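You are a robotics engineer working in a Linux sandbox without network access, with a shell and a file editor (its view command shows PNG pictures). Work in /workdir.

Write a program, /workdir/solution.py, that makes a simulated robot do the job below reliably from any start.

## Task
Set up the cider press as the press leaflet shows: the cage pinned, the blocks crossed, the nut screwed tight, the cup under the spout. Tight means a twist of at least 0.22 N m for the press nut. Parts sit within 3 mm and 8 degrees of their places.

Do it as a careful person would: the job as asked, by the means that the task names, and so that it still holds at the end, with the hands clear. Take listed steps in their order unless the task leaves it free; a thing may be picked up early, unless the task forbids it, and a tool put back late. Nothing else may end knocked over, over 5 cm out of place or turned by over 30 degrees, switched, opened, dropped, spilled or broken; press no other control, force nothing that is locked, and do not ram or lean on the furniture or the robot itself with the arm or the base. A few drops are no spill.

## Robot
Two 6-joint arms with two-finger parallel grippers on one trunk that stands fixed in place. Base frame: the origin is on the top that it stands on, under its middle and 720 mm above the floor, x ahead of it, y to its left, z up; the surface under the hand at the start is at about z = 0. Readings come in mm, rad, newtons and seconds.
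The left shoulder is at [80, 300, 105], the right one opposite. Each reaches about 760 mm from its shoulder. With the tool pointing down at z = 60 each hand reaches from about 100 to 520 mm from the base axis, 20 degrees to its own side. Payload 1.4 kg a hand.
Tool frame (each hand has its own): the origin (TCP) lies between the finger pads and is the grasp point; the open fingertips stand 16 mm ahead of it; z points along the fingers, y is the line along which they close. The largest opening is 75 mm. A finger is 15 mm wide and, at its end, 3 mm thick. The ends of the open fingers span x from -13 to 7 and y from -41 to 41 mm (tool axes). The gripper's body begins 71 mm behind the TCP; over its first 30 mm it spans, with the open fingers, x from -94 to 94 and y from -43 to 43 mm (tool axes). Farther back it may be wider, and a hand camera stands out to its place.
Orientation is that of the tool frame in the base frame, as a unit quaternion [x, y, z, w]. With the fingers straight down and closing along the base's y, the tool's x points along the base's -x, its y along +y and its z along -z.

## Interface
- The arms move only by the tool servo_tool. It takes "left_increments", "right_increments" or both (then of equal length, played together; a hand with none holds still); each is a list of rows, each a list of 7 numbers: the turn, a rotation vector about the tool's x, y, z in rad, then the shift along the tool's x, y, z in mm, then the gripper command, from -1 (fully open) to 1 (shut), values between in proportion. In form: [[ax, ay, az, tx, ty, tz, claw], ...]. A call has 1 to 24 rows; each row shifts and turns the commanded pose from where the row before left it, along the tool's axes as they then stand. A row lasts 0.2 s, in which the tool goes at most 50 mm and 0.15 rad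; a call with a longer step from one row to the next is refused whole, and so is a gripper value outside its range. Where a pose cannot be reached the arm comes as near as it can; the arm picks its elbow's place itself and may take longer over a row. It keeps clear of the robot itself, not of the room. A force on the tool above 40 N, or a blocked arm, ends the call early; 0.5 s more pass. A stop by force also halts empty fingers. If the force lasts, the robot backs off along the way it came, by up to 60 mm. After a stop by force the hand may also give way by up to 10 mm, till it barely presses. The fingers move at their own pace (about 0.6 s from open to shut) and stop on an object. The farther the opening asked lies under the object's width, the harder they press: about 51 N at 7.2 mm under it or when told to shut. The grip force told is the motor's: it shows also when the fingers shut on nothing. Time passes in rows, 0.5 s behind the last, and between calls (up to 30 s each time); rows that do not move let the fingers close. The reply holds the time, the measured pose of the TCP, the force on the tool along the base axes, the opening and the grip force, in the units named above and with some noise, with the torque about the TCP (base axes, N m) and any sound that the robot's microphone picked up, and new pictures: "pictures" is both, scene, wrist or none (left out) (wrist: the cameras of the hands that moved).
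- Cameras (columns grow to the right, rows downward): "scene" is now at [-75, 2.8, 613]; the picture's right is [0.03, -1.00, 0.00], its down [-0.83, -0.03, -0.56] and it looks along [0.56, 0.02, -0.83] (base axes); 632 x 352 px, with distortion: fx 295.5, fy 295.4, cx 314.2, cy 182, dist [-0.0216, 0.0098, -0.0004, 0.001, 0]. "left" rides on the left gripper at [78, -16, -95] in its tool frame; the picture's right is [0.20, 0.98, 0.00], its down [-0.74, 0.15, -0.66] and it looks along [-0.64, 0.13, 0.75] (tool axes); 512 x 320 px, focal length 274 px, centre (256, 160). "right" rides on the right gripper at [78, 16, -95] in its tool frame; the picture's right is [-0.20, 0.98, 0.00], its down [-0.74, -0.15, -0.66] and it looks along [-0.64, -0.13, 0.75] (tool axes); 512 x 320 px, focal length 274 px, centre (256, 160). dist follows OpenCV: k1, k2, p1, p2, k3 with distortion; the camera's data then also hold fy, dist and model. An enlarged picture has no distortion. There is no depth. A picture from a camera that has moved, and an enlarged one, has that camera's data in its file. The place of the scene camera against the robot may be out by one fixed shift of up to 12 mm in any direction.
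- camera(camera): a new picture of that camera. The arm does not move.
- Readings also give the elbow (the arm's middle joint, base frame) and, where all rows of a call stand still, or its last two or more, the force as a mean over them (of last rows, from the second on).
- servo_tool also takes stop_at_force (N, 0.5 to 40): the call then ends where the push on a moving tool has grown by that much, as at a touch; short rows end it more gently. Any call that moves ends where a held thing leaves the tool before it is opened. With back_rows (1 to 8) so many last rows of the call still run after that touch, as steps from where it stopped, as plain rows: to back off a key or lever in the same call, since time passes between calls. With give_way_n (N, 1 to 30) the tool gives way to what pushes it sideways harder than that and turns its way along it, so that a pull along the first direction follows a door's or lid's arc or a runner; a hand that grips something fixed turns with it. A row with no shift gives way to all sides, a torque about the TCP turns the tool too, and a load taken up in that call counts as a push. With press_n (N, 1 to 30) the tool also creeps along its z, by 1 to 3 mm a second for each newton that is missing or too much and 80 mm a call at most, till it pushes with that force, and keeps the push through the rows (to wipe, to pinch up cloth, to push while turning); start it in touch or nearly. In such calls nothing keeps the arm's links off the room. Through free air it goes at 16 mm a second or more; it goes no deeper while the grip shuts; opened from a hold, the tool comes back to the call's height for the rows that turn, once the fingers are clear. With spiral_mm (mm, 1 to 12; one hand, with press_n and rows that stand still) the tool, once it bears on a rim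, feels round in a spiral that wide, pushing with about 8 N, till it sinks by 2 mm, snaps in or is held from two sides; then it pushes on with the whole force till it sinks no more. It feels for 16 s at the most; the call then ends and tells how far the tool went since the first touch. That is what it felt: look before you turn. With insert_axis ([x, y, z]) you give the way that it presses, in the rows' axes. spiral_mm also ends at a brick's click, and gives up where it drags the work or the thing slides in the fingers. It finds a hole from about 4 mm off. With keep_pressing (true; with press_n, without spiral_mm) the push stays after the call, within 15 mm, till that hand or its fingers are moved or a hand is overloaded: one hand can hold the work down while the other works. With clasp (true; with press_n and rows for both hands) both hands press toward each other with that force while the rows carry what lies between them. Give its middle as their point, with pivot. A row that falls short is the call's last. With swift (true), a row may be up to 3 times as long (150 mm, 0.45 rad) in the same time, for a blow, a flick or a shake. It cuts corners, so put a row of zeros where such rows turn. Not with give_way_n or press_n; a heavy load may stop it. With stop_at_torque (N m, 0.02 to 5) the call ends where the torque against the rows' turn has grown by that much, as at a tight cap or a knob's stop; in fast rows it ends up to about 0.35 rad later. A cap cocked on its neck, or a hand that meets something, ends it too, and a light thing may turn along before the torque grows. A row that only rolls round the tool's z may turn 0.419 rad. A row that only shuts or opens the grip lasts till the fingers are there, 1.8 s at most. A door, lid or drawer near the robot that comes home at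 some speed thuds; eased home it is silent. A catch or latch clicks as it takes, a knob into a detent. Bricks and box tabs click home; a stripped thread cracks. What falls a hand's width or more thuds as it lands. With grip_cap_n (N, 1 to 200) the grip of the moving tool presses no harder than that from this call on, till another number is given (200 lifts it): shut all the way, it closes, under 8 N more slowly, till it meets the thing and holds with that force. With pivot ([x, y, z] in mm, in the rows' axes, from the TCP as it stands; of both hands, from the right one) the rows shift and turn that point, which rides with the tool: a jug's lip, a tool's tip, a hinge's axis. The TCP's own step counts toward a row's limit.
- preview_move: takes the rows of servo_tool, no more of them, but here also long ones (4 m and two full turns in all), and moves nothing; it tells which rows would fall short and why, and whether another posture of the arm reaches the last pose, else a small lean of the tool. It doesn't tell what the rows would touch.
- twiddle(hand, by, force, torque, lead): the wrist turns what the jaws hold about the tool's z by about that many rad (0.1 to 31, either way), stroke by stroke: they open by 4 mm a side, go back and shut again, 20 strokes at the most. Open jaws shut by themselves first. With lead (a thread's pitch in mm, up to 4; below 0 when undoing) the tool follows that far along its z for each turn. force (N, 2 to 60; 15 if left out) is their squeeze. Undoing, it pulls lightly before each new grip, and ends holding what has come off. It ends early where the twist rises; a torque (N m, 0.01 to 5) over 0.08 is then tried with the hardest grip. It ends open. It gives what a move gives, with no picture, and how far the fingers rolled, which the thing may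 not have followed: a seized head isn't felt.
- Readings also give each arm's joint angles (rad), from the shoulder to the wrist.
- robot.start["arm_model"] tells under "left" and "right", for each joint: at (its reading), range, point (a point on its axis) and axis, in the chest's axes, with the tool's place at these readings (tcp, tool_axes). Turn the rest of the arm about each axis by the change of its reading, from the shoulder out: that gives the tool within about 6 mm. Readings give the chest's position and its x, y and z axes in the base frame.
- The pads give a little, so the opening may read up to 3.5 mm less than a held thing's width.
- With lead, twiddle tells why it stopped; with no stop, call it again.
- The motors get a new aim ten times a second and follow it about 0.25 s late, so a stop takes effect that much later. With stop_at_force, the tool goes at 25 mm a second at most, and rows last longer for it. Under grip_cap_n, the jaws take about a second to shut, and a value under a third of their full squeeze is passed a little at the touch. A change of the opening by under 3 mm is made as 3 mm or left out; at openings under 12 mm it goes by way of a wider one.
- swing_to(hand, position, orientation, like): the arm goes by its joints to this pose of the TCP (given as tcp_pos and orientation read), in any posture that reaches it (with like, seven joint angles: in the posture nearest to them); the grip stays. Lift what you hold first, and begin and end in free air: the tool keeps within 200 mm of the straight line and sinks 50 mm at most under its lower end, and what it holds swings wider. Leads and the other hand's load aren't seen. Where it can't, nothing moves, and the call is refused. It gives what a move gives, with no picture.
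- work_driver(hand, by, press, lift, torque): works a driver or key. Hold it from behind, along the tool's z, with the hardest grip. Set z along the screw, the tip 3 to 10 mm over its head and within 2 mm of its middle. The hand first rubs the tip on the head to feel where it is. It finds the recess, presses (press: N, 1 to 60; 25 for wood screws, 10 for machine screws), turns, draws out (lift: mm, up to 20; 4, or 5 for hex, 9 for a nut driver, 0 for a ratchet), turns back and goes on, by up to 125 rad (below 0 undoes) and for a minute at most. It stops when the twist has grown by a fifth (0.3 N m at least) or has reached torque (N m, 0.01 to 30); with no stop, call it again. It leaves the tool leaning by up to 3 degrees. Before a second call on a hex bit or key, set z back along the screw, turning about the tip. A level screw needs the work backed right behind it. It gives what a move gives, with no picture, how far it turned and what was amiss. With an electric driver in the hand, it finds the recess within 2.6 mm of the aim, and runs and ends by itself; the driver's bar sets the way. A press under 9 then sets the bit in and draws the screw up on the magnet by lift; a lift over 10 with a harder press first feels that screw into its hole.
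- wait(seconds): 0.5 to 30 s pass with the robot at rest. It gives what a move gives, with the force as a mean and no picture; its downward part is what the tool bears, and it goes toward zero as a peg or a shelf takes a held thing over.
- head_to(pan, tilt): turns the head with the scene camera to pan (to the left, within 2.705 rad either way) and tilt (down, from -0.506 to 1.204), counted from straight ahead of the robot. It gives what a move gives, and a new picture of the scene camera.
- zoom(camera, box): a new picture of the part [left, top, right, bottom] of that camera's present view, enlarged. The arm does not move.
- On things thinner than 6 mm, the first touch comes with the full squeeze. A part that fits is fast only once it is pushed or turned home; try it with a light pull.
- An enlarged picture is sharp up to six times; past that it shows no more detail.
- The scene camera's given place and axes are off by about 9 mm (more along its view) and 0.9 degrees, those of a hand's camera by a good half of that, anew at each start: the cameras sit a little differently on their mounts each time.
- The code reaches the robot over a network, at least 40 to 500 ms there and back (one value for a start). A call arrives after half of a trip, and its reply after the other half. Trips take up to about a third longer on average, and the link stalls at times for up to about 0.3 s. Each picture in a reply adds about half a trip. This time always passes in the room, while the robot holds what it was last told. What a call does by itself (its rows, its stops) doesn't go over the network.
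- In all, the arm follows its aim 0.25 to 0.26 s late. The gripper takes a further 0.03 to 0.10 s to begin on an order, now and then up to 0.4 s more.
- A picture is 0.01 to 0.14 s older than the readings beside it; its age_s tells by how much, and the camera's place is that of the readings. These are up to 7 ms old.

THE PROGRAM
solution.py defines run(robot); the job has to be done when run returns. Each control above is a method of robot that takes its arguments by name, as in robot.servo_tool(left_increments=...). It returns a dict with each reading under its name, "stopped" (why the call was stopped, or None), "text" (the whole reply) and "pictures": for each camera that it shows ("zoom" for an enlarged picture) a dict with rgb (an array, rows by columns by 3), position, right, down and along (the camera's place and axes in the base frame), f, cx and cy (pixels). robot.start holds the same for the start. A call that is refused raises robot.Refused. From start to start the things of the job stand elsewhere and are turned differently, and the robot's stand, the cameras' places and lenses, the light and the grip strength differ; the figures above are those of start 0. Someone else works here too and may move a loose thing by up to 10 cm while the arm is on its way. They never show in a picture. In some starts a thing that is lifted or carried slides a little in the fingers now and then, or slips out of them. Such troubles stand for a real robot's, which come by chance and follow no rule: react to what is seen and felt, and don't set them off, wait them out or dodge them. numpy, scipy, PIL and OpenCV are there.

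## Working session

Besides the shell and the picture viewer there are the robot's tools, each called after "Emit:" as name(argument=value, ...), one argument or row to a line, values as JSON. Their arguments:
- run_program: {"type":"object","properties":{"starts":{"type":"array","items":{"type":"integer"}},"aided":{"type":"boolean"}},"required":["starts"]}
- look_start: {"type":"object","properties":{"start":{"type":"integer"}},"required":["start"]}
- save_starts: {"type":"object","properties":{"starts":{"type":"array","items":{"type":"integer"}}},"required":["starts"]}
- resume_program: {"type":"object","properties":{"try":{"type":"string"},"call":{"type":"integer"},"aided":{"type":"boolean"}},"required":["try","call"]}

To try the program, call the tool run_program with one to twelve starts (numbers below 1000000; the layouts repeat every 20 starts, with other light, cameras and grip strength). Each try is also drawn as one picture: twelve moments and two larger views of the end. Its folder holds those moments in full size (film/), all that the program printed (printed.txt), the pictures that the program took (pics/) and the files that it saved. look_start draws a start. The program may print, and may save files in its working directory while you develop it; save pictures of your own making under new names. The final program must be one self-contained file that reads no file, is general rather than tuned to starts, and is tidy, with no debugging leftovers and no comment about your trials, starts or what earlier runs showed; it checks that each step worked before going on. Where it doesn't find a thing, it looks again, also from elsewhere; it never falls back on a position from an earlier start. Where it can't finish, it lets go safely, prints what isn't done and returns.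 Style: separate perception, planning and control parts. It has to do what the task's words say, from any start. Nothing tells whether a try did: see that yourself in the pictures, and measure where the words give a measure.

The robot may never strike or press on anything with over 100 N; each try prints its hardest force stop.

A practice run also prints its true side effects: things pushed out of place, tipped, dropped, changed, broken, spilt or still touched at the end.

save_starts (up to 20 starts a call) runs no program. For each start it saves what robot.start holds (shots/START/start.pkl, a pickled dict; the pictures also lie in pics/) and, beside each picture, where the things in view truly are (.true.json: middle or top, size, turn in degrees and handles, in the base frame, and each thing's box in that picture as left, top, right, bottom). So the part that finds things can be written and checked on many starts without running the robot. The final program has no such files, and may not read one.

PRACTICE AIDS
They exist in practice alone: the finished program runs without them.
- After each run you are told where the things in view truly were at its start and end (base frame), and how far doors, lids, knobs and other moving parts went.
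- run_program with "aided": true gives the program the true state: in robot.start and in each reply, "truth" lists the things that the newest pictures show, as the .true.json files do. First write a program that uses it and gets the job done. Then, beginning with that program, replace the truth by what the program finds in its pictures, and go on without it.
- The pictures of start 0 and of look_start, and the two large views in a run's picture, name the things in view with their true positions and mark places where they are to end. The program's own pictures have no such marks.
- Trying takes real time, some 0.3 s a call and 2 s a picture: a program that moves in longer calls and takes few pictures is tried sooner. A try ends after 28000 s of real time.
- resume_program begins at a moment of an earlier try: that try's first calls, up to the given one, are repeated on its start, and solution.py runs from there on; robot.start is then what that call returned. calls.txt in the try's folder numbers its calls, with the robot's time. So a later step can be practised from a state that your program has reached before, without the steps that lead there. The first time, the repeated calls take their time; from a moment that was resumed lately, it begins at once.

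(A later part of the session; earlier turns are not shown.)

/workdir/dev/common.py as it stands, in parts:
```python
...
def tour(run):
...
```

```bash
cd /workdir; cat dev/dims.py dev/common.py dev/explore.py dev/ident.py dev/mont.py
```

```text
import sys; sys.path.insert(0,'/workdir/dev')
from common import *
load_src('c', globals())
np.set_printoptions(precision=2, suppress=True, linewidth=170)
def overlay(pic, eye, things, sc=2, gain=True):
    im = cv2.resize(pic.rgb[:, :, ::-1], None, fx=sc, fy=sc, interpolation=cv2.INTER_CUBIC)
    if gain: im = np.clip((im/255.)**0.75*270,0,255).astype('u1')
    for sh, T in things:
        s = Samples(sh, T, pic, eye, [(o, W, -0.3) for o, W in things if o is not sh or W is not T], most=900)
        for p in s.pixels: cv2.circle(im, tuple(np.round((p + 0.5) * sc * 4 - 2).astype(int)), 4, (0, 255, 0), -1, cv2.LINE_AA, 2)
    return im
def bundle(build, dims, free, pics, eyes, bodies, eye_sig, body_sig, reaches, dim_sig=3.0, extra=lambda name: [], verbose=True):
    """pics: list of (Picture, eyekey, [bodykeys]); eyes: dict key->pose; bodies: key->[shapekey, pose]"""
    ek, bk = list(eyes), list(bodies); n = len(free) + 6 * (len(ek) + len(bk))
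    e0 = {k: v.copy() for k, v in eyes.items()}; b0 = {k: v[1].copy() for k, v in bodies.items()}; d0 = dict(dims)
    sig = np.concatenate([[dim_sig] * len(free)] + [eye_sig(k) for k in ek] + [body_sig(k) for k in bk])
    for reach in reaches:
        shapes = build(dims); alts = [build({**dims, f: dims[f] + 0.05}) for f in free]
        H = np.diag(1 / sig ** 2); x0 = np.concatenate([[dims[f] - d0[f] for f in free]] + [twist_between(e0[k], eyes[k]) for k in ek] + [twist_between(b0[k], bodies[k][1]) for k in bk])
        blocks = []
        for pic, e, bs in pics:
            for b in bs:
                sk, T = bodies[b]; sh = shapes[sk]
                s = Samples(sh, T, pic, eyes[e], [(shapes[bodies[o][0]], bodies[o][1], -0.3) for o in bs if o != b] + extra(e), most=500)
                if len(s) < 5: continue
                J = np.zeros((len(s), n))
                for i, alt in enumerate(alts):
                    a = alt[sk]; dl = a.a[s.index] + s.share[:, None] * (a.b - a.a)[s.index] - s.local
                    J[:, i] = (s.jacobian[:, :3] * (dl @ T[:3, :3].T)).sum(1) / 0.05
                i = len(free) + 6 * ek.index(e); J[:, i:i + 6] = -s.jacobian @ adjoint(eyes[e])
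                i = len(free) + 6 * (len(ek) + bk.index(b)); J[:, i:i + 6] = s.jacobian @ adjoint(T)
                R = int(max(3, min(60, reach * np.median(s.scale))))
                st, off = pic.steps_across(s.pixels, s.normals, s.look, R)
                blocks.append((J, st, np.clip(off, -R - 1, R + 1), s, R))
        dx = np.zeros(n)
        for it in range(6):
            A = H.copy(); g = -H @ x0; good = []
            for J, st, off, s, R in blocks:
                sg = max(0.8, R / 2.5 * 0.75 ** it); d = J @ dx
                w = st ** 2 * np.exp(-0.5 * ((off - d[:, None]) / sg) ** 2); k = w.argmax(1); r = np.arange(len(k))
                ww = w[r, k] * s.weight / (0.5 ** 2 + (0.15 * s.scale) ** 2) * 0.2
                A += (J.T * ww) @ J; g += (J.T * ww) @ off[r, k]; good.append(np.mean((abs(off[r, k] - d) < 1.2) & (st[r, k] > 0.3)))
            dx = np.linalg.solve(A, g)
        for i, f in enumerate(free): dims[f] += dx[i]
        for i, k in enumerate(ek): eyes[k] = moved(eyes[k], dx[len(free) + 6 * i:][:6])
        for i, k in enumerate(bk): bodies[k][1] = moved(bodies[k][1], dx[len(free) + 6 * (len(ek) + i):][:6])
    sd = np.sqrt(np.diag(np.linalg.inv(A)))
    if verbose: print('good', np.array(good)); print({f: '%.2f~%.2f' % (dims[f], sd[i]) for i, f in enumerate(free)})
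    return np.mean(good)
def grid(ims, cols):
    H = max(i.shape[0] for i in ims); W = max(i.shape[1] for i in ims)
    ims = [cv2.copyMakeBorder(i, 0, H - i.shape[0], 0, W - i.shape[1], 0) for i in ims]
    while len(ims) % cols: ims.append(np.zeros_like(ims[0]))
    return np.vstack([np.hstack(ims[i:i + cols]) for i in range(0, len(ims), cols)])
def press(d):
    s = Shape(); g = 0.125
    s.lathe([(0, d['zb'], 0), (d['rb'], d['zb'], 0.6), (d['ro'], d['zr'], 1), (d['ri'], d['zr'], 0.6), (d['rf'], d['zf'], 0.3), (0, d['zf'], 0)], look=RED, arc=(-np.pi + g, np.pi - g), steps=48, solid=False)
    s.cylinder(d['rb'] - 1, d['zb'], d['zf'])
    for a in np.arange(12) * np.pi / 6 + np.pi / 12:
        s.solid([[r * math.cos(a + b), r * math.sin(a + b), z] for b in (-0.14, 0.26) for r in (97.5, 101) for z in (d['zf'], d['zr'])]) if 0 else None
    s.lathe([(0, d['zf'], 0), (d['rp0'], d['zf'], 0), (d['rp0'], d['zf'] + 0.01, 0), (d['rp'], d['zc'], 1), (d['rc'], d['zp'], 0.6), (0, d['zp'], 0)], steps=48, solid=False)
    s.cylinder(d['rp'], d['zf'], d['zc']); s.cylinder(d['rp'], d['zc'], d['zp'], r1=d['rc'])
    s.lathe([(0, d['zp'], 0), (d['rs'], d['zp'], 0), (d['rs'], d['zs'], 0), (d['rt'], d['zt'], 1), (0, d['zt'], 0)], steps=24)
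    for sg in (1, -1):
        y0, y1 = sorted((sg * d['yi'], sg * d['yo']))
        s.box(-d['xs'], -101, y0, y1, d['zsb'], d['zst'], look=RED, weights=(1, 1, 1), skip=(1,))
    s.box(-d['xs'], -101, -d['yi'], d['yi'], d['zsb'], d['zf'], look=RED, weights=(1, 0, 1), skip=(0, 1, 2))
    return s.finish()
CAM = {h: pose([78, -16 * s, -95], np.array([[0.2019 * s, 0.9794, 0], [-0.7389, 0.1525 * s, -0.6565], [-0.6429, 0.1327 * s, 0.7544]]).T) for h, s in SIDE.items()}
def finger_solid(sg):
    s = Shape()
    s.solid([[x, sg * y, z] for x, z, ys in ((7.5, 16, (0, 3)), (-4, 16, (0, 3)), (7.5, -10, (0, 7)), (-30, -10, (0, 7))) for y in ys])
    s.solid([[x, sg * y, z] for x, z, ys in ((7.5, -10, (0, 7)), (-30, -10, (0, 7)), (7.5, -48, (2, 31)), (-70, -46, (2, 31)), (7.5, -70, (2, 31)), (-70, -70, (2, 31))) for y in ys])
    s.solid([[x, sg * y, z] for x in (-93, -60) for y in (0, 31) for z in (-46, -70)])
    return s.finish()
FING = {sg: finger_solid(sg) for sg in (1, -1)}
def own_fingers(eye, hand, gap, margin=6):
    T = eye @ inv(CAM[hand])
    return [(FING[sg], T @ pose([0, sg * gap / 2, 0]), margin) for sg in (1, -1)]
def eye_cov(T, eye, mm, rad):
    A = adjoint(inv(T) @ eye); return A @ np.diag([mm ** 2] * 3 + [rad ** 2] * 3) @ A.T
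def align(sh, T, P, eye, mm, rad, blk=()):
    f = Fit(sh, T, P, eye, eye_cov(T, eye, mm, rad), blk)
    return T @ inv(f.pose) @ eye, f
D0 = dict(zb=45,rb=100,ro=101,zr=59,rk=98.5,zk=62,ri=96,zi=60,zf=50,rp=63,zc=104,rc=59,zp=108,rs=5.4,zs=204,rt=3.8,zt=209,yi=9.1,yo=12,xs=125,zsb=45,zst=58,
  c_r0=66,c_r1=75,c_w=10,c_h=85,c_rb=76.8,c_l0=9,c_l1=22,c_u0=54,c_u1=67,e_x=86.5,e_r=9,e_ri=5.5,h0=63,h1=78,l0=46,l1=61,g_x=74,g_y=20,
  p_rh=8.5,p_rt=7,p_zt=68.5,p_zh=53,p_rc=6.5,p_zc=38,p_rs=3.8,o_r=10.5,o_z=33,
  d_r=62.5,d_y=1,d_t=11,d_nw=8,d_nd=8.5,d_ky=38,d_kr=8,d_kz=30.5,
  b_l=44,b_w=11,b_h=22,t_l=45,t_w=24,t_h=12,t_r=7,w_r=18,w_ri=7,w_h=9.6,u_r=28,u_ri=25,u_rb=27,u_h=38,u_zb=1,
  n_r=16,n_ri=6.5,n_h=25.6,n_l=40,n_w=5.5,n_z0=12,n_z1=25)
def press(d):
    s = Shape(); g = 0.125
    s.lathe([(0, d['zb'], 0), (d['rb'], d['zb'], 0.7), (d['ro'], d['zr'], 0.7), (d['rk'], d['zk'], 0.6), (d['ri'], d['zi'], 0.5), (95.2, d['zf'], 0), (0, d['zf'], 0)], look=RED, arc=(-np.pi + g, np.pi - g), steps=40, solid=False)
    s.cylinder(99, 45, 50)
    for a in np.radians(np.arange(-165, 166, 30)):
        s.solid([[r * math.cos(a + b), r * math.sin(a + b), z] for b in (-0.2, 0.2) for r in (98.5, 100.5) for z in (50, 60.5)])
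    s.lathe([(90, d['zf'], 0), (d['rp'], d['zf'], 0.7), (d['rp'], d['zc'], 1), (d['rc'], d['zp'], 0.5), (0, d['zp'], 0)], steps=40, solid=False)
    s.cylinder(d['rp'], d['zf'], d['zc']); s.cylinder(d['rp'], d['zc'], d['zp'], r1=d['rc'])
    s.lathe([(0, d['zp'], 0), (d['rs'], d['zp'], 0), (d['rs'], d['zs'], 0), (d['rt'], d['zt'], 1), (0, d['zt'], 0)], steps=24)
    for sg in (1, -1):
        y0, y1 = sorted((sg * d['yi'], sg * d['yo']))
        s.box(-d['xs'], -101, y0, y1, d['zsb'], d['zst'], look=RED, weights=(1, 1, 1), skip=(1,))
    s.box(-d['xs'], -101, -d['yi'], d['yi'], d['zsb'], d['zf'], look=RED, weights=(1, 0, 1), skip=(0, 1, 2))
    return s.finish()
def half(d, z0, z1):
    s = Shape()
    for a in np.radians(np.arange(10, 180, 20)):
        s.box(d['c_r0'], d['c_r1'], -d['c_w'], d['c_w'], 0, d['c_h'], at=pose(R=rz(a)), weights=(0.3, 0.6, 1), bevel=0.3)
    for lo, hi in ((d['c_l0'], d['c_l1']), (d['c_u0'], d['c_u1'])):
        an = np.linspace(0.02, np.pi - 0.02, 19); r = d['c_rb']
        for a, b in zip(an, an[1:]):
            n = np.array([math.cos((a + b) / 2), math.sin((a + b) / 2), 0]); A = np.array([math.cos(a), math.sin(a), 0]) * r; B = np.array([math.cos(b), math.sin(b), 0]) * r
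            s.edge(A + lo * UP, B + lo * UP, n, -0.4 * n - UP, 1, DARK, True) if 0 else None
            s.edge(A + lo * UP, B + lo * UP, n, -UP, 1, DARK, True)
            k = (r - 1.5) / r
            s.edge(A * k + hi * UP, B * k + hi * UP, n, -n + 0.01 * UP, 1, DARK, True)
        for a in np.radians(np.arange(10, 180, 20)):
            s.solid([[r * math.cos(a + b), r * math.sin(a + b), z] for b in (-0.175, 0.175) for r in (75.5, 77.2) for z in (lo, hi)])
    for sg in (1, -1):
        s.lathe([(0, z0, 0), (d['e_r'], z0, 1), (d['e_r'], z1, 1), (d['e_ri'], z1, 0.5), (4, z1 - 1.5, 0)], at=(sg * d['e_x'], 0), look=DARK, steps=20)
        s.solid([[sg * x, y, z] for x, y in ((77, 4), (74, 21), (92, 7), (85, 3)) for z in (z0, z1)])
    return s.finish()
def build(d, keys=None):
    out = {}
    def want(k): return keys is None or k in keys
    if want('press'): out['press'] = press(d)
    if want('high'): out['high'] = half(d, d['h0'], d['h1'])
    if want('low'): out['low'] = half(d, d['l0'], d['l1'])
    if want('pin'):
        s = Shape()
        s.lathe([(0, d['p_zh'], 0), (d['p_rh'], d['p_zh'], 1), (d['p_rh'], d['p_zt'], 1), (d['p_rt'], 70, 1), (0, 70, 0)], steps=20)
        s.lathe([(0, d['p_zc'], 0), (d['p_rc'], d['p_zc'], 1), (d['p_rc'], d['p_zh'], 0), (0, d['p_zh'], 0)], steps=20)
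        s.lathe([(0, 0, 0), (d['p_rs'], 0, 0), (d['p_rs'], d['p_zc'], 0), (0, d['p_zc'], 0)], steps=20)
        s.lathe([(0, 0, 0), (d['o_r'], 0, 0.3), (d['o_r'], d['o_z'], 1), (5, d['o_z'] + 1, 0)], steps=20)
        out['pin'] = s.finish()
    if want('lid'):
        s = Shape(); a0 = math.asin(d['d_y'] / d['d_r'])
        arc = [(d['d_r'] * math.cos(a), d['d_r'] * math.sin(a)) for a in np.linspace(a0, np.pi - a0, 21)]
        s.prism(arc + [(-d['d_nw'], d['d_y']), (-d['d_nw'], d['d_nd']), (d['d_nw'], d['d_nd']), (d['d_nw'], d['d_y'])], 0, d['d_t'], weights=(0.5, 1, 1), solid=False)
        for P in (arc[:10] + [(d['d_nw'], d['d_y'])], arc[11:] + [(-d['d_nw'], d['d_y'])], arc[9:12] + [(-d['d_nw'], d['d_nd']), (d['d_nw'], d['d_nd'])]):
            s.solid([[x, y, z] for x, y in P for z in (0, d['d_t'])])
        s.lathe([(20, d['d_t'], 0), (d['d_kr'], d['d_t'], 0.5), (d['d_kr'], d['d_kz'], 1), (0, d['d_kz'], 0)], at=(0, d['d_ky']), steps=20, solid=False)
        s.cylinder(d['d_kr'], d['d_t'], 31, (0, d['d_ky']))
        out['lid'] = s.finish()
    if want('block'):
        s = Shape(); s.box(-d['b_l'], d['b_l'], -d['b_w'], d['b_w'], 0, d['b_h'], weights=(0.5, 1, 1), bevel=0.3); out['block'] = s.finish()
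    if want('plate'):
        s = Shape(); s.box(-d['t_l'], d['t_l'], -d['t_w'], d['t_w'], 0, d['t_h'], weights=(0.7, 1, 1), bevel=0.3, look=RED)
        s.lathe([(20, d['t_h'], 0), (d['t_r'], d['t_h'], 1), (d['t_r'], 0, 0)], steps=20, solid=False); out['plate'] = s.finish()
    if want('washer'):
        s = Shape(); s.lathe([(0, 0.4, 0), (d['w_r'], 0.4, 0.6), (d['w_r'], d['w_h'], 1), (d['w_ri'], d['w_h'], 1), (d['w_ri'], 0, 0)], steps=24); out['washer'] = s.finish()
    if want('cup'):
        s = Shape(); s.lathe([(0, d['u_zb'], 0), (d['u_rb'], d['u_zb'], 0.5), (d['u_r'], d['u_h'], 1), (d['u_ri'], d['u_h'], 1), (d['u_ri'] - 1, 4, 0)], steps=24); out['cup'] = s.finish()
    if want('nut'):
        s = Shape(); s.lathe([(0, 0.4, 0), (d['n_r'], 0.4, 0.6), (d['n_r'], d['n_h'], 1), (d['n_ri'], d['n_h'], 0.7), (d['n_ri'], 0, 0)], steps=24, look=DARK)
        for a in (0, np.pi): s.box(15, d['n_l'], -d['n_w'], d['n_w'], d['n_z0'], d['n_z1'], at=pose(R=rz(a)), weights=(1, 1, 1), look=DARK, bevel=0.3, skip=(3,))
        out['nut'] = s.finish()
    return out
def truth_things(sid):
    seen = {}
    for c in ('scene', 'left', 'right'):
        for t in json.load(open(f'/workdir/shots/{sid}/pics/000_{c}.true.json'))['things']: seen[(t['name'], tuple(t['centre']))] = t
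    return list(seen.values())
KINDS = {'low-eyed cage half': ('low', (0, 33, 42.5), -90), 'high-eyed cage half': ('high', (0, 33, 42.5), -90), 'locking pin': ('pin', (0, 0, 35), 0), 'half-moon lid': ('lid', (0, 31.7, 15.5), 0),
         'pressing block': ('block', (0, 0, 11), 0), 'thrust plate': ('plate', (0, 0, 6), 90), 'thrust washer': ('washer', (0, 0, 5), 0), 'tasting cup': ('cup', (0, 0, 19), 0), 'press nut': ('nut', (0, 0, 13), 0)}
def truth_pose(t):
    k, c, a = KINDS[t['name']]
    if k == 'low': a = 90
    R = rz(np.radians(t['yaw'] + a)); return k, pose(np.array(t['centre']) - R @ c, R)
import sys, pickle, time, json, glob, os
_src = os.path.join(os.path.dirname(os.path.abspath(__file__)), '..', 'src')
def load_src(upto='z', g=None):
    for f in sorted(glob.glob(_src + '/*.py')):
        if os.path.basename(f)[0] <= upto: exec(compile(open(f).read(), f, 'exec'), g)
def tour(run):
    import cv2
    log = pickle.load(open(f'/workdir/runs/{run}/log.pkl', 'rb')); out = {}; last = None; prev = None
    for e in log:
        if 'right_tcp_pos' in e and 'left_tcp_pos' in e: prev = last; last = e
        if 'pic' in e:
            d = dict(e['pic']); d['rgb'] = cv2.imread(f"/workdir/runs/{run}/im_{e['name']}.png")[:, :, ::-1].copy()
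            d['cam'] = e['cam']; d['r'] = last; d['prev'] = prev; out[e['name']] = d
    return out
np.set_printoptions(precision=3, suppress=True, linewidth=170)
CAM = {h: pose([78, -16 * s, -95], np.array([[0.2019 * s, 0.9794, 0], [-0.7389, 0.1525 * s, -0.6565], [-0.6429, 0.1327 * s, 0.7544]]).T) for h, s in SIDE.items()}
class X:
    def __init__(self, robot):
        self.robot = robot; self.r = robot.start; self.log = []; self.n = 0
        self.claw = {"left": -1, "right": -1}
        self.cmd = {h: read_pose(self.r, h) for h in SIDE}
    def call(self, name, **kw):
        t = time.time()
        r = getattr(self.robot, name)(**kw)
        if "left_tcp_pos" in r and "right_tcp_pos" in r: self.r = r
        e = {k: v for k, v in r.items() if k != "pictures"}
        e["call"] = (name, kw); e["real"] = time.time() - t
        self.log.append(e)
        return r
    def snap(self, name, cam, box=None):
        r = self.call("zoom", camera=cam, box=[float(b) for b in box]) if box is not None else self.call("camera", camera=cam)
        p = list(r["pictures"].values())[0]
        cv2.imwrite("im_%s.png" % name, p["rgb"][:, :, ::-1])
        self.log[-1]["pic"] = {k: v for k, v in p.items() if k != "rgb"}; self.log[-1]["name"] = name; self.log[-1]["cam"] = cam
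        return p
    def done(self):
        pickle.dump(self.log, open("log.pkl", "wb"))
    def rows(self, hand, path, T0):
        out = []
        for T in path:
            D = inv(T0) @ T
            out.append([float(v) for v in rotvec(D[:3, :3])] + [float(v) for v in D[:3, 3]] + [self.claw[hand]])
            T0 = T
        return out
    def move(self, hand, T, joint=True, step=35, turn=0.11, **kw):
        T0 = read_pose(self.r, hand)
        q0, q1 = ik(hand, T0), ik(hand, T)
        for n in range(1, 400):
            if joint:
                path = [fk(hand, q0 + (q1 - q0) * (i + 1) / n) for i in range(n)]
            else:
                D = inv(T0) @ T; w = rotvec(D[:3, :3])
                path = [T0 @ pose(D[:3, 3] * (i + 1) / n, rot(w * (i + 1) / n)) for i in range(n)]
            rows = np.array(self.rows(hand, path, T0))
            if np.linalg.norm(rows[:, :3], axis=1).max() < turn and np.linalg.norm(rows[:, 3:6], axis=1).max() < step: break
        rows = rows.tolist()
        for i in range(0, len(rows), 24):
            r = self.call("servo_tool", **{hand + "_increments": rows[i:i + 24]}, **kw)
            if r["stopped"]: print("STOP", r["stopped"]); break
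        D = inv(T) @ read_pose(r, hand)
        self.log[-1]["goal"] = T
        return r
    def look_pose(self, hand, eye, target, px=(256, 75)):
        d = unit(np.array(target, float) - eye)
        v = CAM[hand][:3, :3] @ unit([px[0] - 256, px[1] - 160, 274.1])
        ax = np.cross(v, d); R0 = rot(unit(ax) * math.acos(v @ d))
        best = None
        for a in np.radians(np.arange(0, 360, 5)):
            R = rot(d * a) @ R0
            T = pose(np.array(eye) - R @ CAM[hand][:3, 3], R)
            m = margin(hand, T)
            if m > 0.04:
                q = ik(hand, T); c = abs(q[5]) + abs(q[4] - 1.57) - min(m, 0.3) * 3
                if best is None or c < best[0]: best = (c, T)
        return None if best is None else best[1]
    def zoom_at(self, name, cam, P, k, ref):
        c = apply(inv(cam_pose(ref)), P)
        u, v = ref["cx"] + ref["f"] * c[0] / c[2], ref["cy"] + ref["f"] * c[1] / c[2]
        H, W = ref["rgb"].shape[:2]; w, h = W / k / 2, H / k / 2
        u = np.clip(u, w, W - w); v = np.clip(v, h, H - h)
        return self.snap(name, cam, [u - w, v - h, u + w, v + h])
def start_id(robot):
    return {295.5: 0, 276.4: 1, 238.8: 2, 282.9: 3, 229.6: 4, 272.0: 5, 234.1: 6, 251.2: 7, 238.6: 8, 248.5: 9, 271.7: 10, 229.5: 11, 240.0: 12, 230.0: 13, 253.5: 14, 244.6: 15, 296.8: 16, 221.0: 17, 282.1: 18, 275.8: 19}.get(round(robot.start['pictures']['scene']['f'], 1), -1)
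import sys,cv2,numpy as np
# usage: mont.py out cols scale rot180 files...
out,cols,sc,r=sys.argv[1],int(sys.argv[2]),float(sys.argv[3]),int(sys.argv[4])
ims=[]
for f in sys.argv[5:]:
    im=cv2.imread(f)
    if r: im=im[::-1,::-1].copy()
    im=cv2.resize(im,None,fx=sc,fy=sc,interpolation=cv2.INTER_CUBIC if sc>1 else cv2.INTER_AREA)
    cv2.putText(im,f.split('/')[-1][:-4],(3,14),0,0.5,(0,255,0),1)
    ims.append(im)
H=max(i.shape[0] for i in ims);W=max(i.shape[1] for i in ims)
ims=[cv2.copyMakeBorder(i,0,H-i.shape[0],0,W-i.shape[1],0) for i in ims]
while len(ims)%cols: ims.append(np.zeros_like(ims[0]))
cv2.imwrite(out,np.vstack([np.hstack(ims[i:i+cols]) for i in range(0,len(ims),cols)]))
```

```bash
cd /workdir; cat tmp/layouts.txt | head -80; ls runs; ls runs/005_start7 | head -40; ls start0/pics
```

```text
-- 0
   cage board [281.0, 328.0, 22.0] [300.0, 250.0, 44.0] -89.0 0 [0.0, 44.0] 
   half-moon lid [153.0, -481.0, 26.0] [125.0, 61.0, 31.0] 26.0 0 [10.0, 41.0] 
   half-moon lid [327.0, -427.0, 26.0] [125.0, 61.0, 31.0] -88.0 0 [10.0, 41.0] 
   high-eyed cage half [301.0, 314.0, 53.0] [84.0, 190.0, 85.0] -89.0 0 [10.0, 95.0] 
   locking pin [188.0, 216.0, 45.0] [17.0, 17.0, 70.0] -89.0 0 [10.0, 80.0] 
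   locking pin [243.0, 217.0, 45.0] [17.0, 17.0, 70.0] -89.0 0 [10.0, 80.0] 
   low-eyed cage half [358.0, 504.0, 49.0] [84.0, 190.0, 85.0] -34.0 7 [-5.0, 104.0] 
   press leaflet [545.0, -390.0, 133.0] [420.0, 193.0, 265.0] -90.0 0 [0.0, 265.0] 
   press nut [482.0, -119.0, 13.0] [80.0, 32.0, 26.0] -110.0 0 [0.0, 26.0] 
   pressing block [223.0, -289.0, 21.0] [88.0, 22.0, 22.0] -88.0 0 [10.0, 32.0] 
   pressing block [275.0, -288.0, 21.0] [88.0, 22.0, 22.0] -88.0 0 [10.0, 32.0] 
   pressing block [327.0, -286.0, 21.0] [88.0, 22.0, 22.0] -88.0 0 [10.0, 32.0] 
   pressing block [409.0, -103.0, 11.0] [88.0, 22.0, 22.0] 102.0 0 [0.0, 22.0] 
   tasting cup [504.0, 74.0, 19.0] [56.0, 53.0, 38.0] -32.0 0 [0.0, 38.0] 
   thrust plate [396.0, -284.0, 23.0] [48.0, 90.0, 12.0] 2.0 0 [17.0, 29.0] 
   thrust washer [133.0, 113.0, 5.0] [36.0, 36.0, 10.0] 117.0 0 [0.0, 10.0] 
-- 1
   cage board [335.0, 272.0, 22.0] [300.0, 250.0, 44.0] -88.0 0 [0.0, 44.0] 
   cider press [280.0, -155.0, 104.0] [202.0, 226.0, 209.0] -90.0 0 [0.0, 209.0] 
   half-moon lid [286.0, -493.0, 26.0] [125.0, 61.0, 31.0] -87.0 0 [10.0, 41.0] 
   half-moon lid [381.0, -488.0, 26.0] [125.0, 61.0, 31.0] -87.0 0 [10.0, 41.0] 
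   high-eyed cage half [355.0, 259.0, 53.0] [84.0, 190.0, 85.0] -88.0 0 [10.0, 95.0] 
   locking pin [244.0, 159.0, 45.0] [17.0, 17.0, 70.0] -88.0 0 [10.0, 80.0] 
   locking pin [299.0, 161.0, 45.0] [17.0, 17.0, 70.0] -88.0 0 [10.0, 80.0] 
   low-eyed cage half [314.0, 427.0, 52.0] [84.0, 190.0, 85.0] -64.0 14 [-8.0, 113.0] 
   press nut [549.0, -174.0, 13.0] [80.0, 32.0, 26.0] 91.0 0 [0.0, 26.0] 
   pressing block [176.0, -449.0, 17.0] [88.0, 22.0, 22.0] -141.0 9 [0.0, 34.0] 
   pressing block [274.0, -352.0, 21.0] [88.0, 22.0, 22.0] -87.0 0 [10.0, 32.0] 
   pressing block [326.0, -349.0, 21.0] [88.0, 22.0, 22.0] -87.0 0 [10.0, 32.0] 
   pressing block [378.0, -346.0, 21.0] [88.0, 22.0, 22.0] -87.0 0 [10.0, 32.0] 
   tasting cup [430.0, 134.0, 29.0] [56.0, 53.0, 38.0] -21.0 0 [10.0, 48.0] 
   thrust plate [447.0, -343.0, 23.0] [48.0, 90.0, 12.0] 3.0 0 [17.0, 29.0] 
   thrust washer [161.0, 85.0, 5.0] [36.0, 36.0, 10.0] -124.0 0 [0.0, 10.0] 
-- 2
   block board [348.0, -415.0, 9.0] [270.0, 280.0, 17.0] -88.0 0 [0.0, 17.0] 
   cage board [346.0, 265.0, 22.0] [300.0, 250.0, 44.0] -85.0 0 [0.0, 44.0] 
   half-moon lid [249.0, -528.0, 26.0] [125.0, 61.0, 31.0] -153.0 0 [10.0, 41.0] 
   half-moon lid [386.0, -469.0, 26.0] [125.0, 61.0, 31.0] -88.0 0 [10.0, 41.0] 
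   high-eyed cage half [367.0, 253.0, 53.0] [84.0, 190.0, 85.0] -85.0 0 [10.0, 95.0] 
   locking pin [260.0, 148.0, 45.0] [17.0, 17.0, 70.0] -85.0 0 [10.0, 80.0] 
   locking pin [315.0, 152.0, 45.0] [17.0, 17.0, 70.0] -85.0 0 [10.0, 80.0] 
   low-eyed cage half [408.0, 371.0, 53.0] [84.0, 190.0, 85.0] 91.0 0 [10.0, 95.0] 
   press nut [465.0, -460.0, 23.0] [80.0, 32.0, 26.0] -88.0 0 [10.0, 36.0] 
   pressing block [230.0, -334.0, 21.0] [88.0, 22.0, 22.0] -88.0 0 [10.0, 32.0] 
   pressing block [334.0, -330.0, 21.0] [88.0, 22.0, 22.0] -88.0 0 [10.0, 32.0] 
   pressing block [386.0, -328.0, 21.0] [88.0, 22.0, 22.0] -88.0 0 [10.0, 32.0] 
   pressing block [463.0, -170.0, 11.0] [88.0, 22.0, 22.0] 80.0 0 [0.0, 22.0] 
   tasting cup [530.0, 14.0, 19.0] [56.0, 53.0, 38.0] -16.0 0 [0.0, 38.0] 
   thrust plate [569.0, -169.0, 6.0] [48.0, 90.0, 12.0] -74.0 0 [0.0, 12.0] 
   thrust washer [254.0, 371.0, 15.0] [36.0, 36.0, 10.0] -173.0 0 [10.0, 20.0] 
-- 3
   block board [342.0, -420.0, 9.0] [270.0, 280.0, 17.0] -90.0 0 [0.0, 17.0] 
   cage board [345.0, 270.0, 22.0] [300.0, 250.0, 44.0] -90.0 0 [0.0, 44.0] 
   half-moon lid [283.0, -475.0, 26.0] [125.0, 61.0, 31.0] -90.0 0 [10.0, 41.0] 
   half-moon lid [378.0, -476.0, 26.0] [125.0, 61.0, 31.0] -90.0 0 [10.0, 41.0] 
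   high-eyed cage half [365.0, 257.0, 53.0] [84.0, 190.0, 85.0] -90.0 0 [10.0, 95.0] 
   locking pin [250.0, 160.0, 45.0] [17.0, 17.0, 70.0] -90.0 0 [10.0, 80.0] 
   locking pin [305.0, 160.0, 45.0] [17.0, 17.0, 70.0] -90.0 0 [10.0, 80.0] 
   low-eyed cage half [275.0, 393.0, 53.0] [84.0, 190.0, 85.0] -69.0 0 [10.0, 95.0] 
   press nut [170.0, -445.0, 13.0] [80.0, 32.0, 26.0] -126.0 0 [0.0, 26.0] 
   pressing block [227.0, -334.0, 21.0] [88.0, 22.0, 22.0] -90.0 0 [10.0, 32.0] 
   pressing block [331.0, -335.0, 21.0] [88.0, 22.0, 22.0] -90.0 0 [10.0, 32.0] 
   pressing block [383.0, -335.0, 21.0] [88.0, 22.0, 22.0] -90.0 0 [10.0, 32.0] 
   pressing block [441.0, -415.0, 21.0] [88.0, 22.0, 22.0] -83.0 0 [10.0, 32.0] 
   tasting cup [513.0, 109.0, 19.0] [56.0, 53.0, 38.0] 5.0 0 [0.0, 38.0] 
   thrust plate [462.0, -167.0, 6.0] [48.0, 90.0, 12.0] -90.0 0 [0.0, 12.0] 
   thrust washer [259.0, -6.0, 5.0] [36.0, 36.0, 10.0] -48.0 0 [0.0, 10.0] 
-- 4
   block board [339.0, -420.0, 9.0] [270.0, 280.0, 17.0] -90.0 0 [0.0, 17.0] 
   cage board [341.0, 268.0, 22.0] [300.0, 250.0, 44.0] -92.0 0 [0.0, 44.0] 
   half-moon lid [230.0, -507.0, 26.0] [125.0, 61.0, 31.0] 117.0 0 [10.0, 41.0] 
   half-moon lid [375.0, -476.0, 26.0] [125.0, 61.0, 31.0] -90.0 0 [10.0, 41.0] 
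   high-eyed cage half [360.0, 254.0, 53.0] [84.0, 190.0, 85.0] -92.0 0 [10.0, 95.0] 
   locking pin [242.0, 162.0, 45.0] [17.0, 17.0, 70.0] -92.0 0 [10.0, 80.0] 
   locking pin [297.0, 160.0, 45.0] [17.0, 17.0, 70.0] -92.0 0 [10.0, 80.0] 
   low-eyed cage half [288.0, 425.0, 53.0] [84.0, 190.0, 85.0] -81.0 16 [-4.0, 110.0] 
   press nut [454.0, -471.0, 23.0] [80.0, 32.0, 26.0] -90.0 0 [10.0, 36.0] 
   pressing block [203.0, -379.0, 21.0] [88.0, 22.0, 22.0] -79.0 0 [10.0, 32.0] 
   pressing block [277.0, -335.0, 21.0] [88.0, 22.0, 22.0] -90.0 0 [10.0, 32.0] 
002_start1
003_start7
004_start7
005_start16
005_start2
005_start7
006_start1
006_start2
006_start3
006_start5
calls.txt
film
film.png
im_la.png
im_la_0.png
im_la_1.png
im_la_2.png
im_lb.png
im_lb_0.png
im_lb_1.png
im_lb_2.png
im_lb_3.png
im_lb_4.png
im_lb_5.png
im_lb_6.png
log.pkl
pics
printed.txt
solution.py
000_left.json
000_left.png
000_right.json
000_right.png
000_scene.json
000_scene.png
```

View /workdir/start0/pics/000_scene.png

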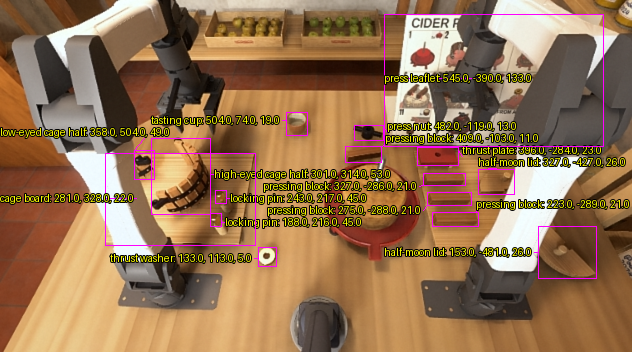

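```bash
cd /workdir; python dev/mont.py tmp/m.png 3 1 1 runs/005_start7/im_la.png runs/005_start7/im_la_0.png runs/005_start7/im_lb.png runs/005_start7/im_lb_0.png runs/005_start7/im_lb_1.png runs/005_start7/im_lb_2.png runs/005_start7/im_lb_3.png runs/005_start7/im_lb_4.png runs/005_start7/im_lb_5.png; ls runs/005_start16 runs/005_start2 runs/006_start3 runs/006_start5 runs/006_start2| tr '\n' ' '
```

```text
runs/005_start16: calls.txt film film.png im_pa.png im_pa_0.png im_pa_1.png im_pa_2.png im_pb.png im_pb_0.png im_pb_1.png im_pb_2.png im_s_block.png im_s_lid.png im_s_nut.png im_s_press.png im_s_press2.png im_s_press3.png log.pkl pics printed.txt solution.py  runs/005_start2: calls.txt film film.png im_ca.png im_ca_0.png im_ca_1.png im_ca_2.png im_cb.png im_cb_0.png im_cb_1.png im_cb_2.png im_cd.png im_cd_0.png log.pkl pics printed.txt solution.py  runs/006_start2: calls.txt film film.png im_front-1.png im_front-1z.png im_front1.png im_front1z.png im_left_c-10.png im_left_c-3.png im_left_c10.png im_left_c4.png im_right_c-10.png im_right_c-10z.png im_right_c-3.png im_right_c-3z.png im_right_c10.png im_right_c10z.png im_right_c4.png im_right_c4z.png im_side-1.png im_side-1z.png im_side1.png im_side1z.png log.pkl pics printed.txt solution.py  runs/006_start3: calls.txt film film.png im_r1.png im_r1_0.png im_r1_1.png im_r1_2.png im_r1_3.png im_r2.png im_r2_0.png im_r2_1.png im_r2_2.png im_r2_3.png im_r2_4.png im_s.png im_s_cup.png im_s_hi.png im_s_lo.png im_s_pins.png im_s_plate.png im_s_press.png im_s_washer.png log.pkl pics printed.txt solution.py  runs/006_start5: calls.txt film film.png im_s_press.png im_t00.png im_t01.png im_t02.png im_t03.png im_t04.png im_t05.png im_t06.png im_t07.png im_t08.png im_t09.png im_t10.png im_t11.png im_t12.png im_t13.png im_t14.png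 im_t15.png im_t16.png im_t17.png im_t18.png im_t19.png im_t20.png im_t21.png im_t22.png im_t23.png im_t24.png im_t25.png im_t26.png im_t27.png im_t28.png im_t29.png log.pkl pics printed.txt solution.py 
```

View /workdir/tmp/m.png

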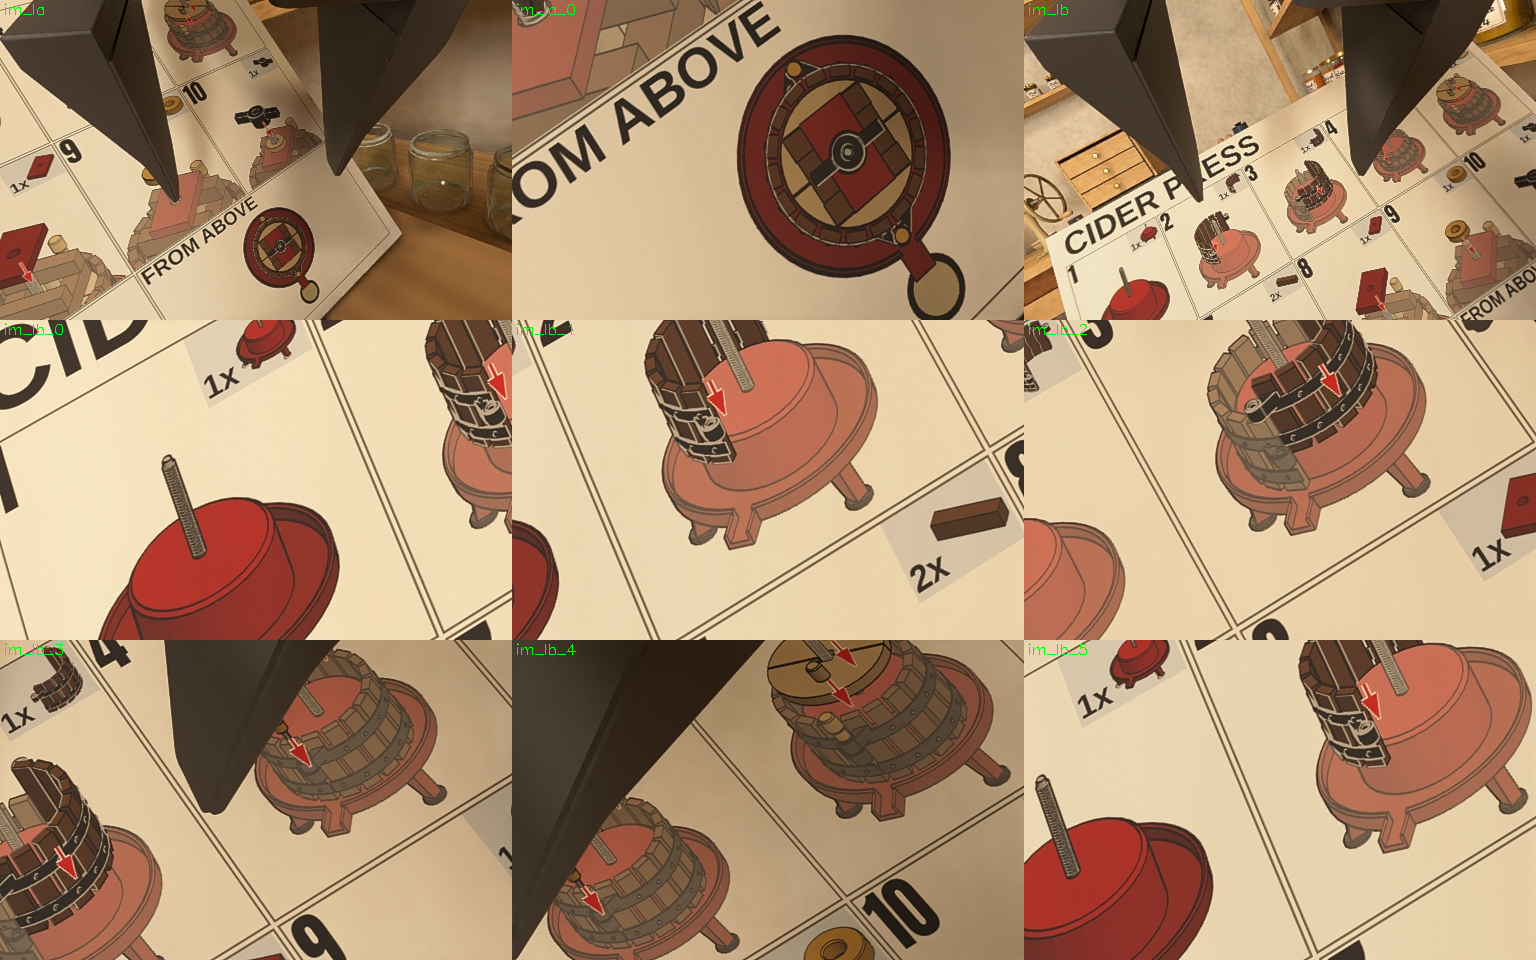

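```bash
cd /workdir; python dev/mont.py tmp/m.png 3 1 0 runs/006_start3/im_s.png runs/006_start3/im_s_hi.png runs/006_start3/im_s_lo.png runs/006_start3/im_s_pins.png runs/006_start3/im_s_press.png runs/006_start3/im_s_plate.png runs/005_start16/im_s_block.png runs/005_start16/im_s_lid.png runs/005_start16/im_s_nut.png;  python dev/mont.py tmp/m2.png 3 1 1 runs/006_start3/im_r1.png runs/006_start3/im_r1_0.png runs/006_start3/im_r2.png runs/006_start3/im_r2_1.png runs/005_start16/im_pa.png runs/005_start16/im_pa_0.png runs/005_start2/im_ca.png runs/005_start2/im_cb_0.png runs/006_start2/im_side-1z.png
```

```text
(no output)
```

View /workdir/tmp/m.png

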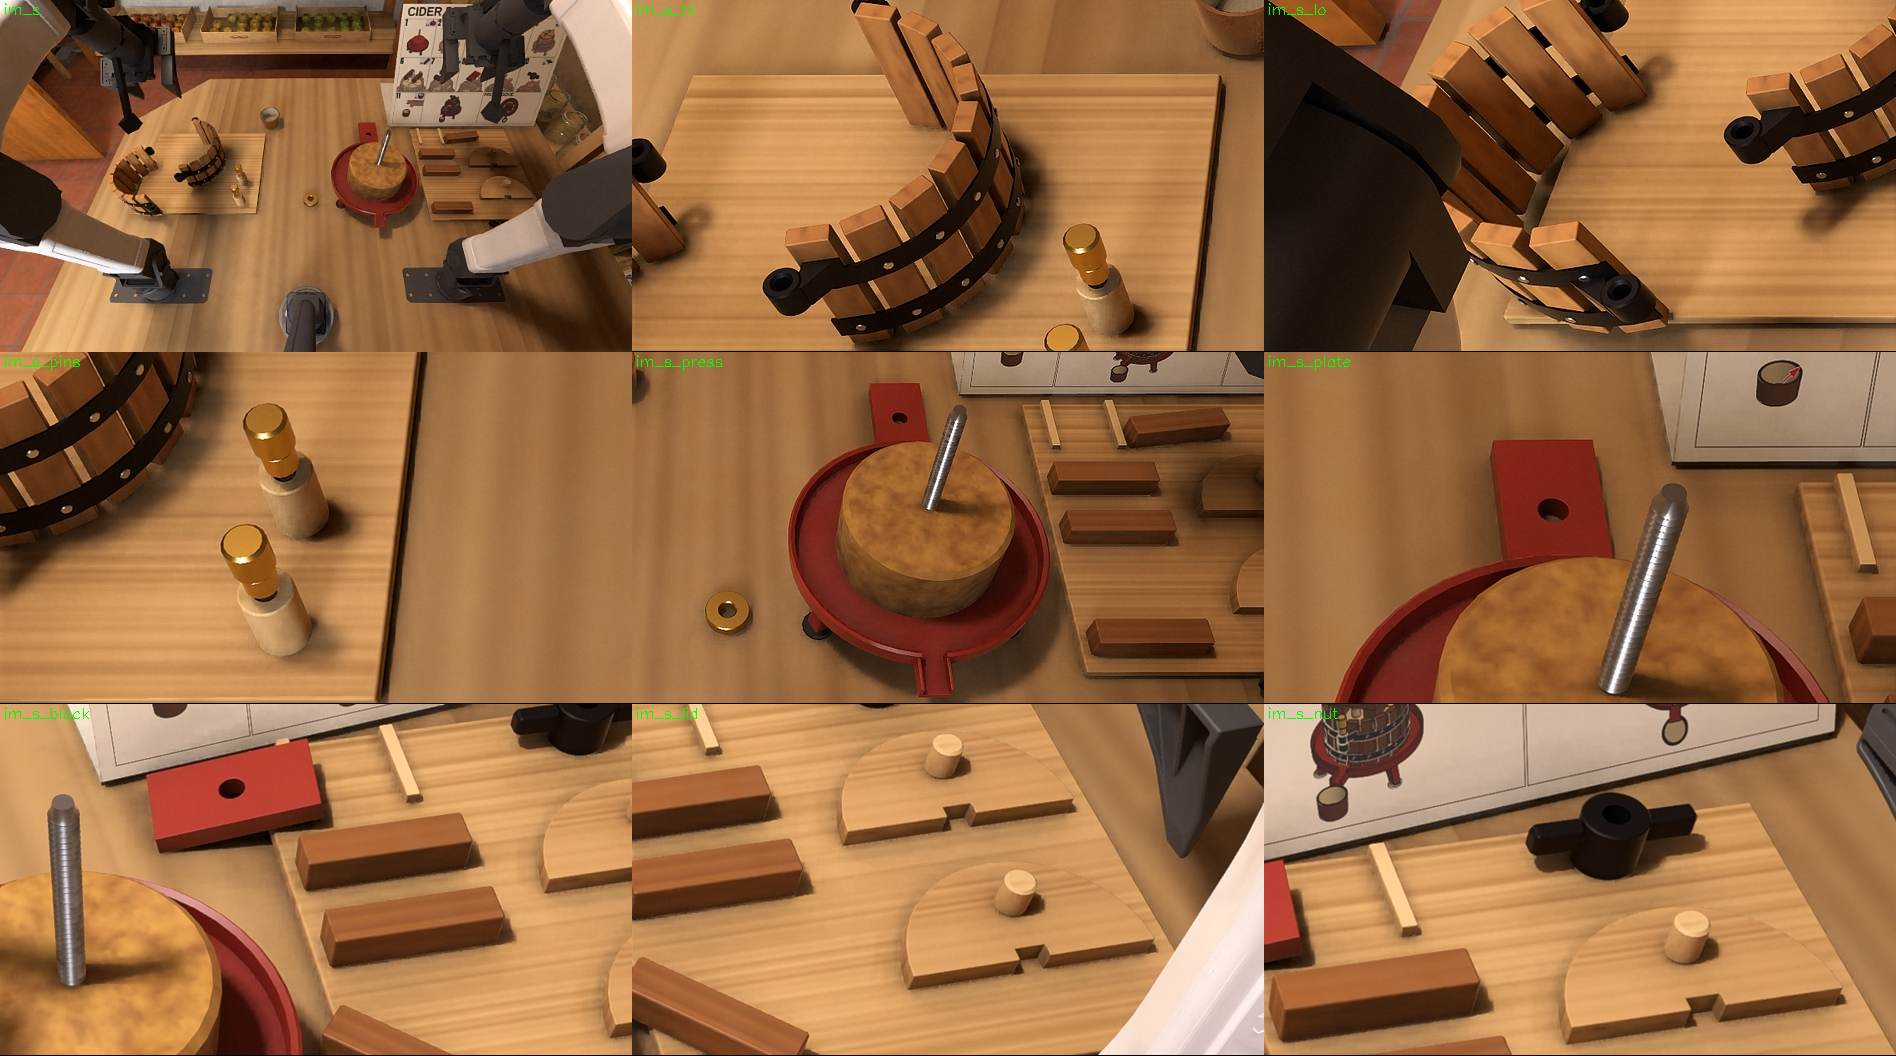

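View /workdir/tmp/m2.png

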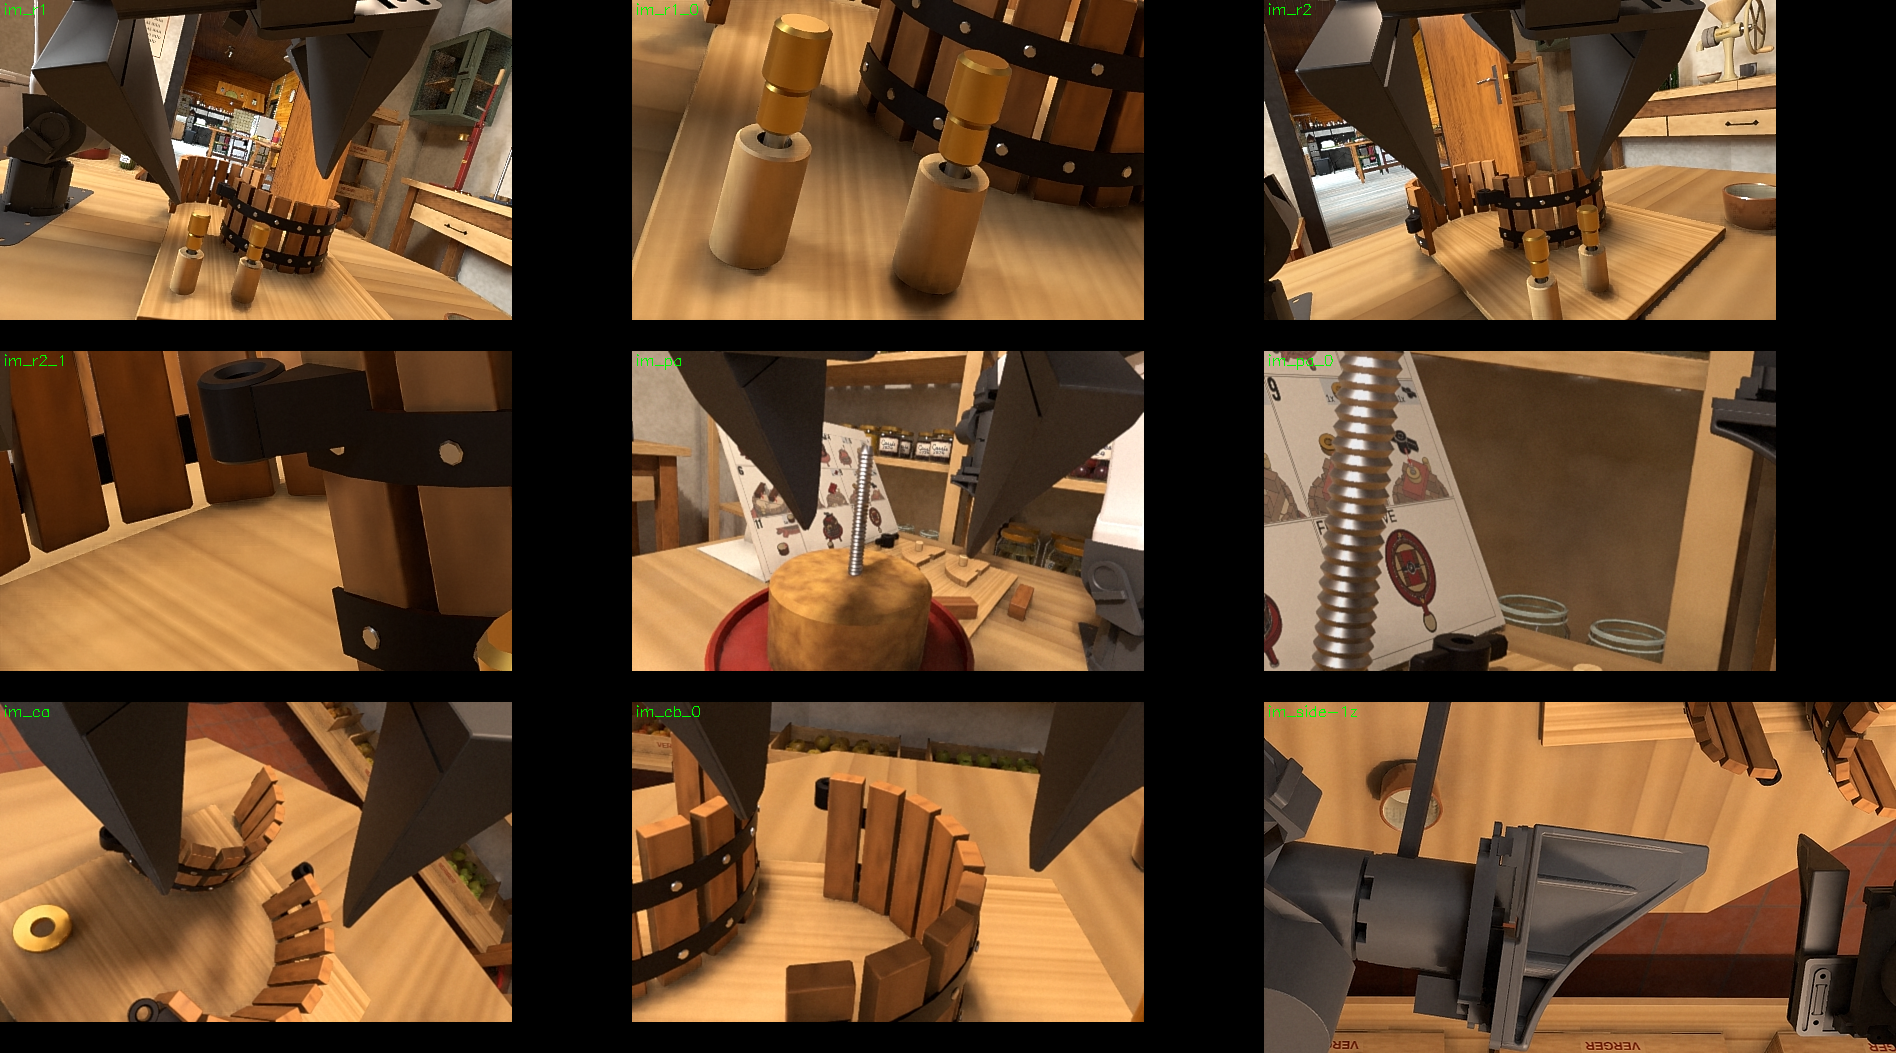

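```bash
cd /workdir; cat > dev/armfit.py <<'EOF'
from dims import *
from scipy.optimize import least_squares
d, bodies, pics, eyes, cam = pickle.load(open('/workdir/tmp/set.pkl','rb'))
print(list(eyes)[:80]); print({k:(v[0], v[1][:3,3].round(1)) for k,v in bodies.items() if 'press' in v[0]})
t = tour('006_start5')
print(t['t00'].keys(), t['t00']['r'].keys())
for k in ['t00','t01']: print(t[k]['r']['right_joint angles'], t[k]['position'], t[k]['right'], t[k]['r']['right_ft_force'])
EOF
cd dev; python armfit.py
```

```text
['b', 'a', 'c', 'pa', 'pb', 't00', 't01', 't02', 't03', 't04', 't05', 't06', 't07', 't08', 't09', 't10', 't11', 't12', 't13', 't14', 't15', 't16', 't17', 't18', 't19', 't20', 't21', 't22', 't23', 't24', 't25', 't26', 't27', 't28', 't29', 'r1', 'r2', 'ca', 'cb']
{(16, 'press'): ('press', array([ 292., -105.,    0.])), (3, 'press'): ('press', array([ 292., -155.,    0.])), (5, 'press'): ('press', array([ 292., -155.,    0.]))}
dict_keys(['position', 'right', 'down', 'along', 'f', 'cx', 'cy', 'age_s', 'rgb', 'cam', 'r', 'prev']) dict_keys(['stopped', 'text', 'clock', 'left_tcp_pos', 'left_orientation', 'left_ft_force', 'left_wrist_torque', 'left_finger_gap', 'left_grip_force', 'left_joint angles', 'left_elbow', 'right_tcp_pos', 'right_orientation', 'right_ft_force', 'right_wrist_torque', 'right_finger_gap', 'right_grip_force', 'right_joint angles', 'right_elbow', "right joints allow a turn about the tool's z of", 'chest position', 'chest axes', 'head pan, tilt', 'call', 'real', 'goal'])
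[1.304, -0.487, 0.0, 1.679, 1.389, 1.976, 1.161] [  28.7 -111.9  308.8] [0.05 0.89 0.45] [2.3, 0.4, 0.7]
[0.81, -0.585, 0.0, 1.773, 1.297, 1.51, 0.644] [  61.2 -167.9  307.7] [-0.08  0.87  0.49] [-0.2, 1.4, 3.2]
```

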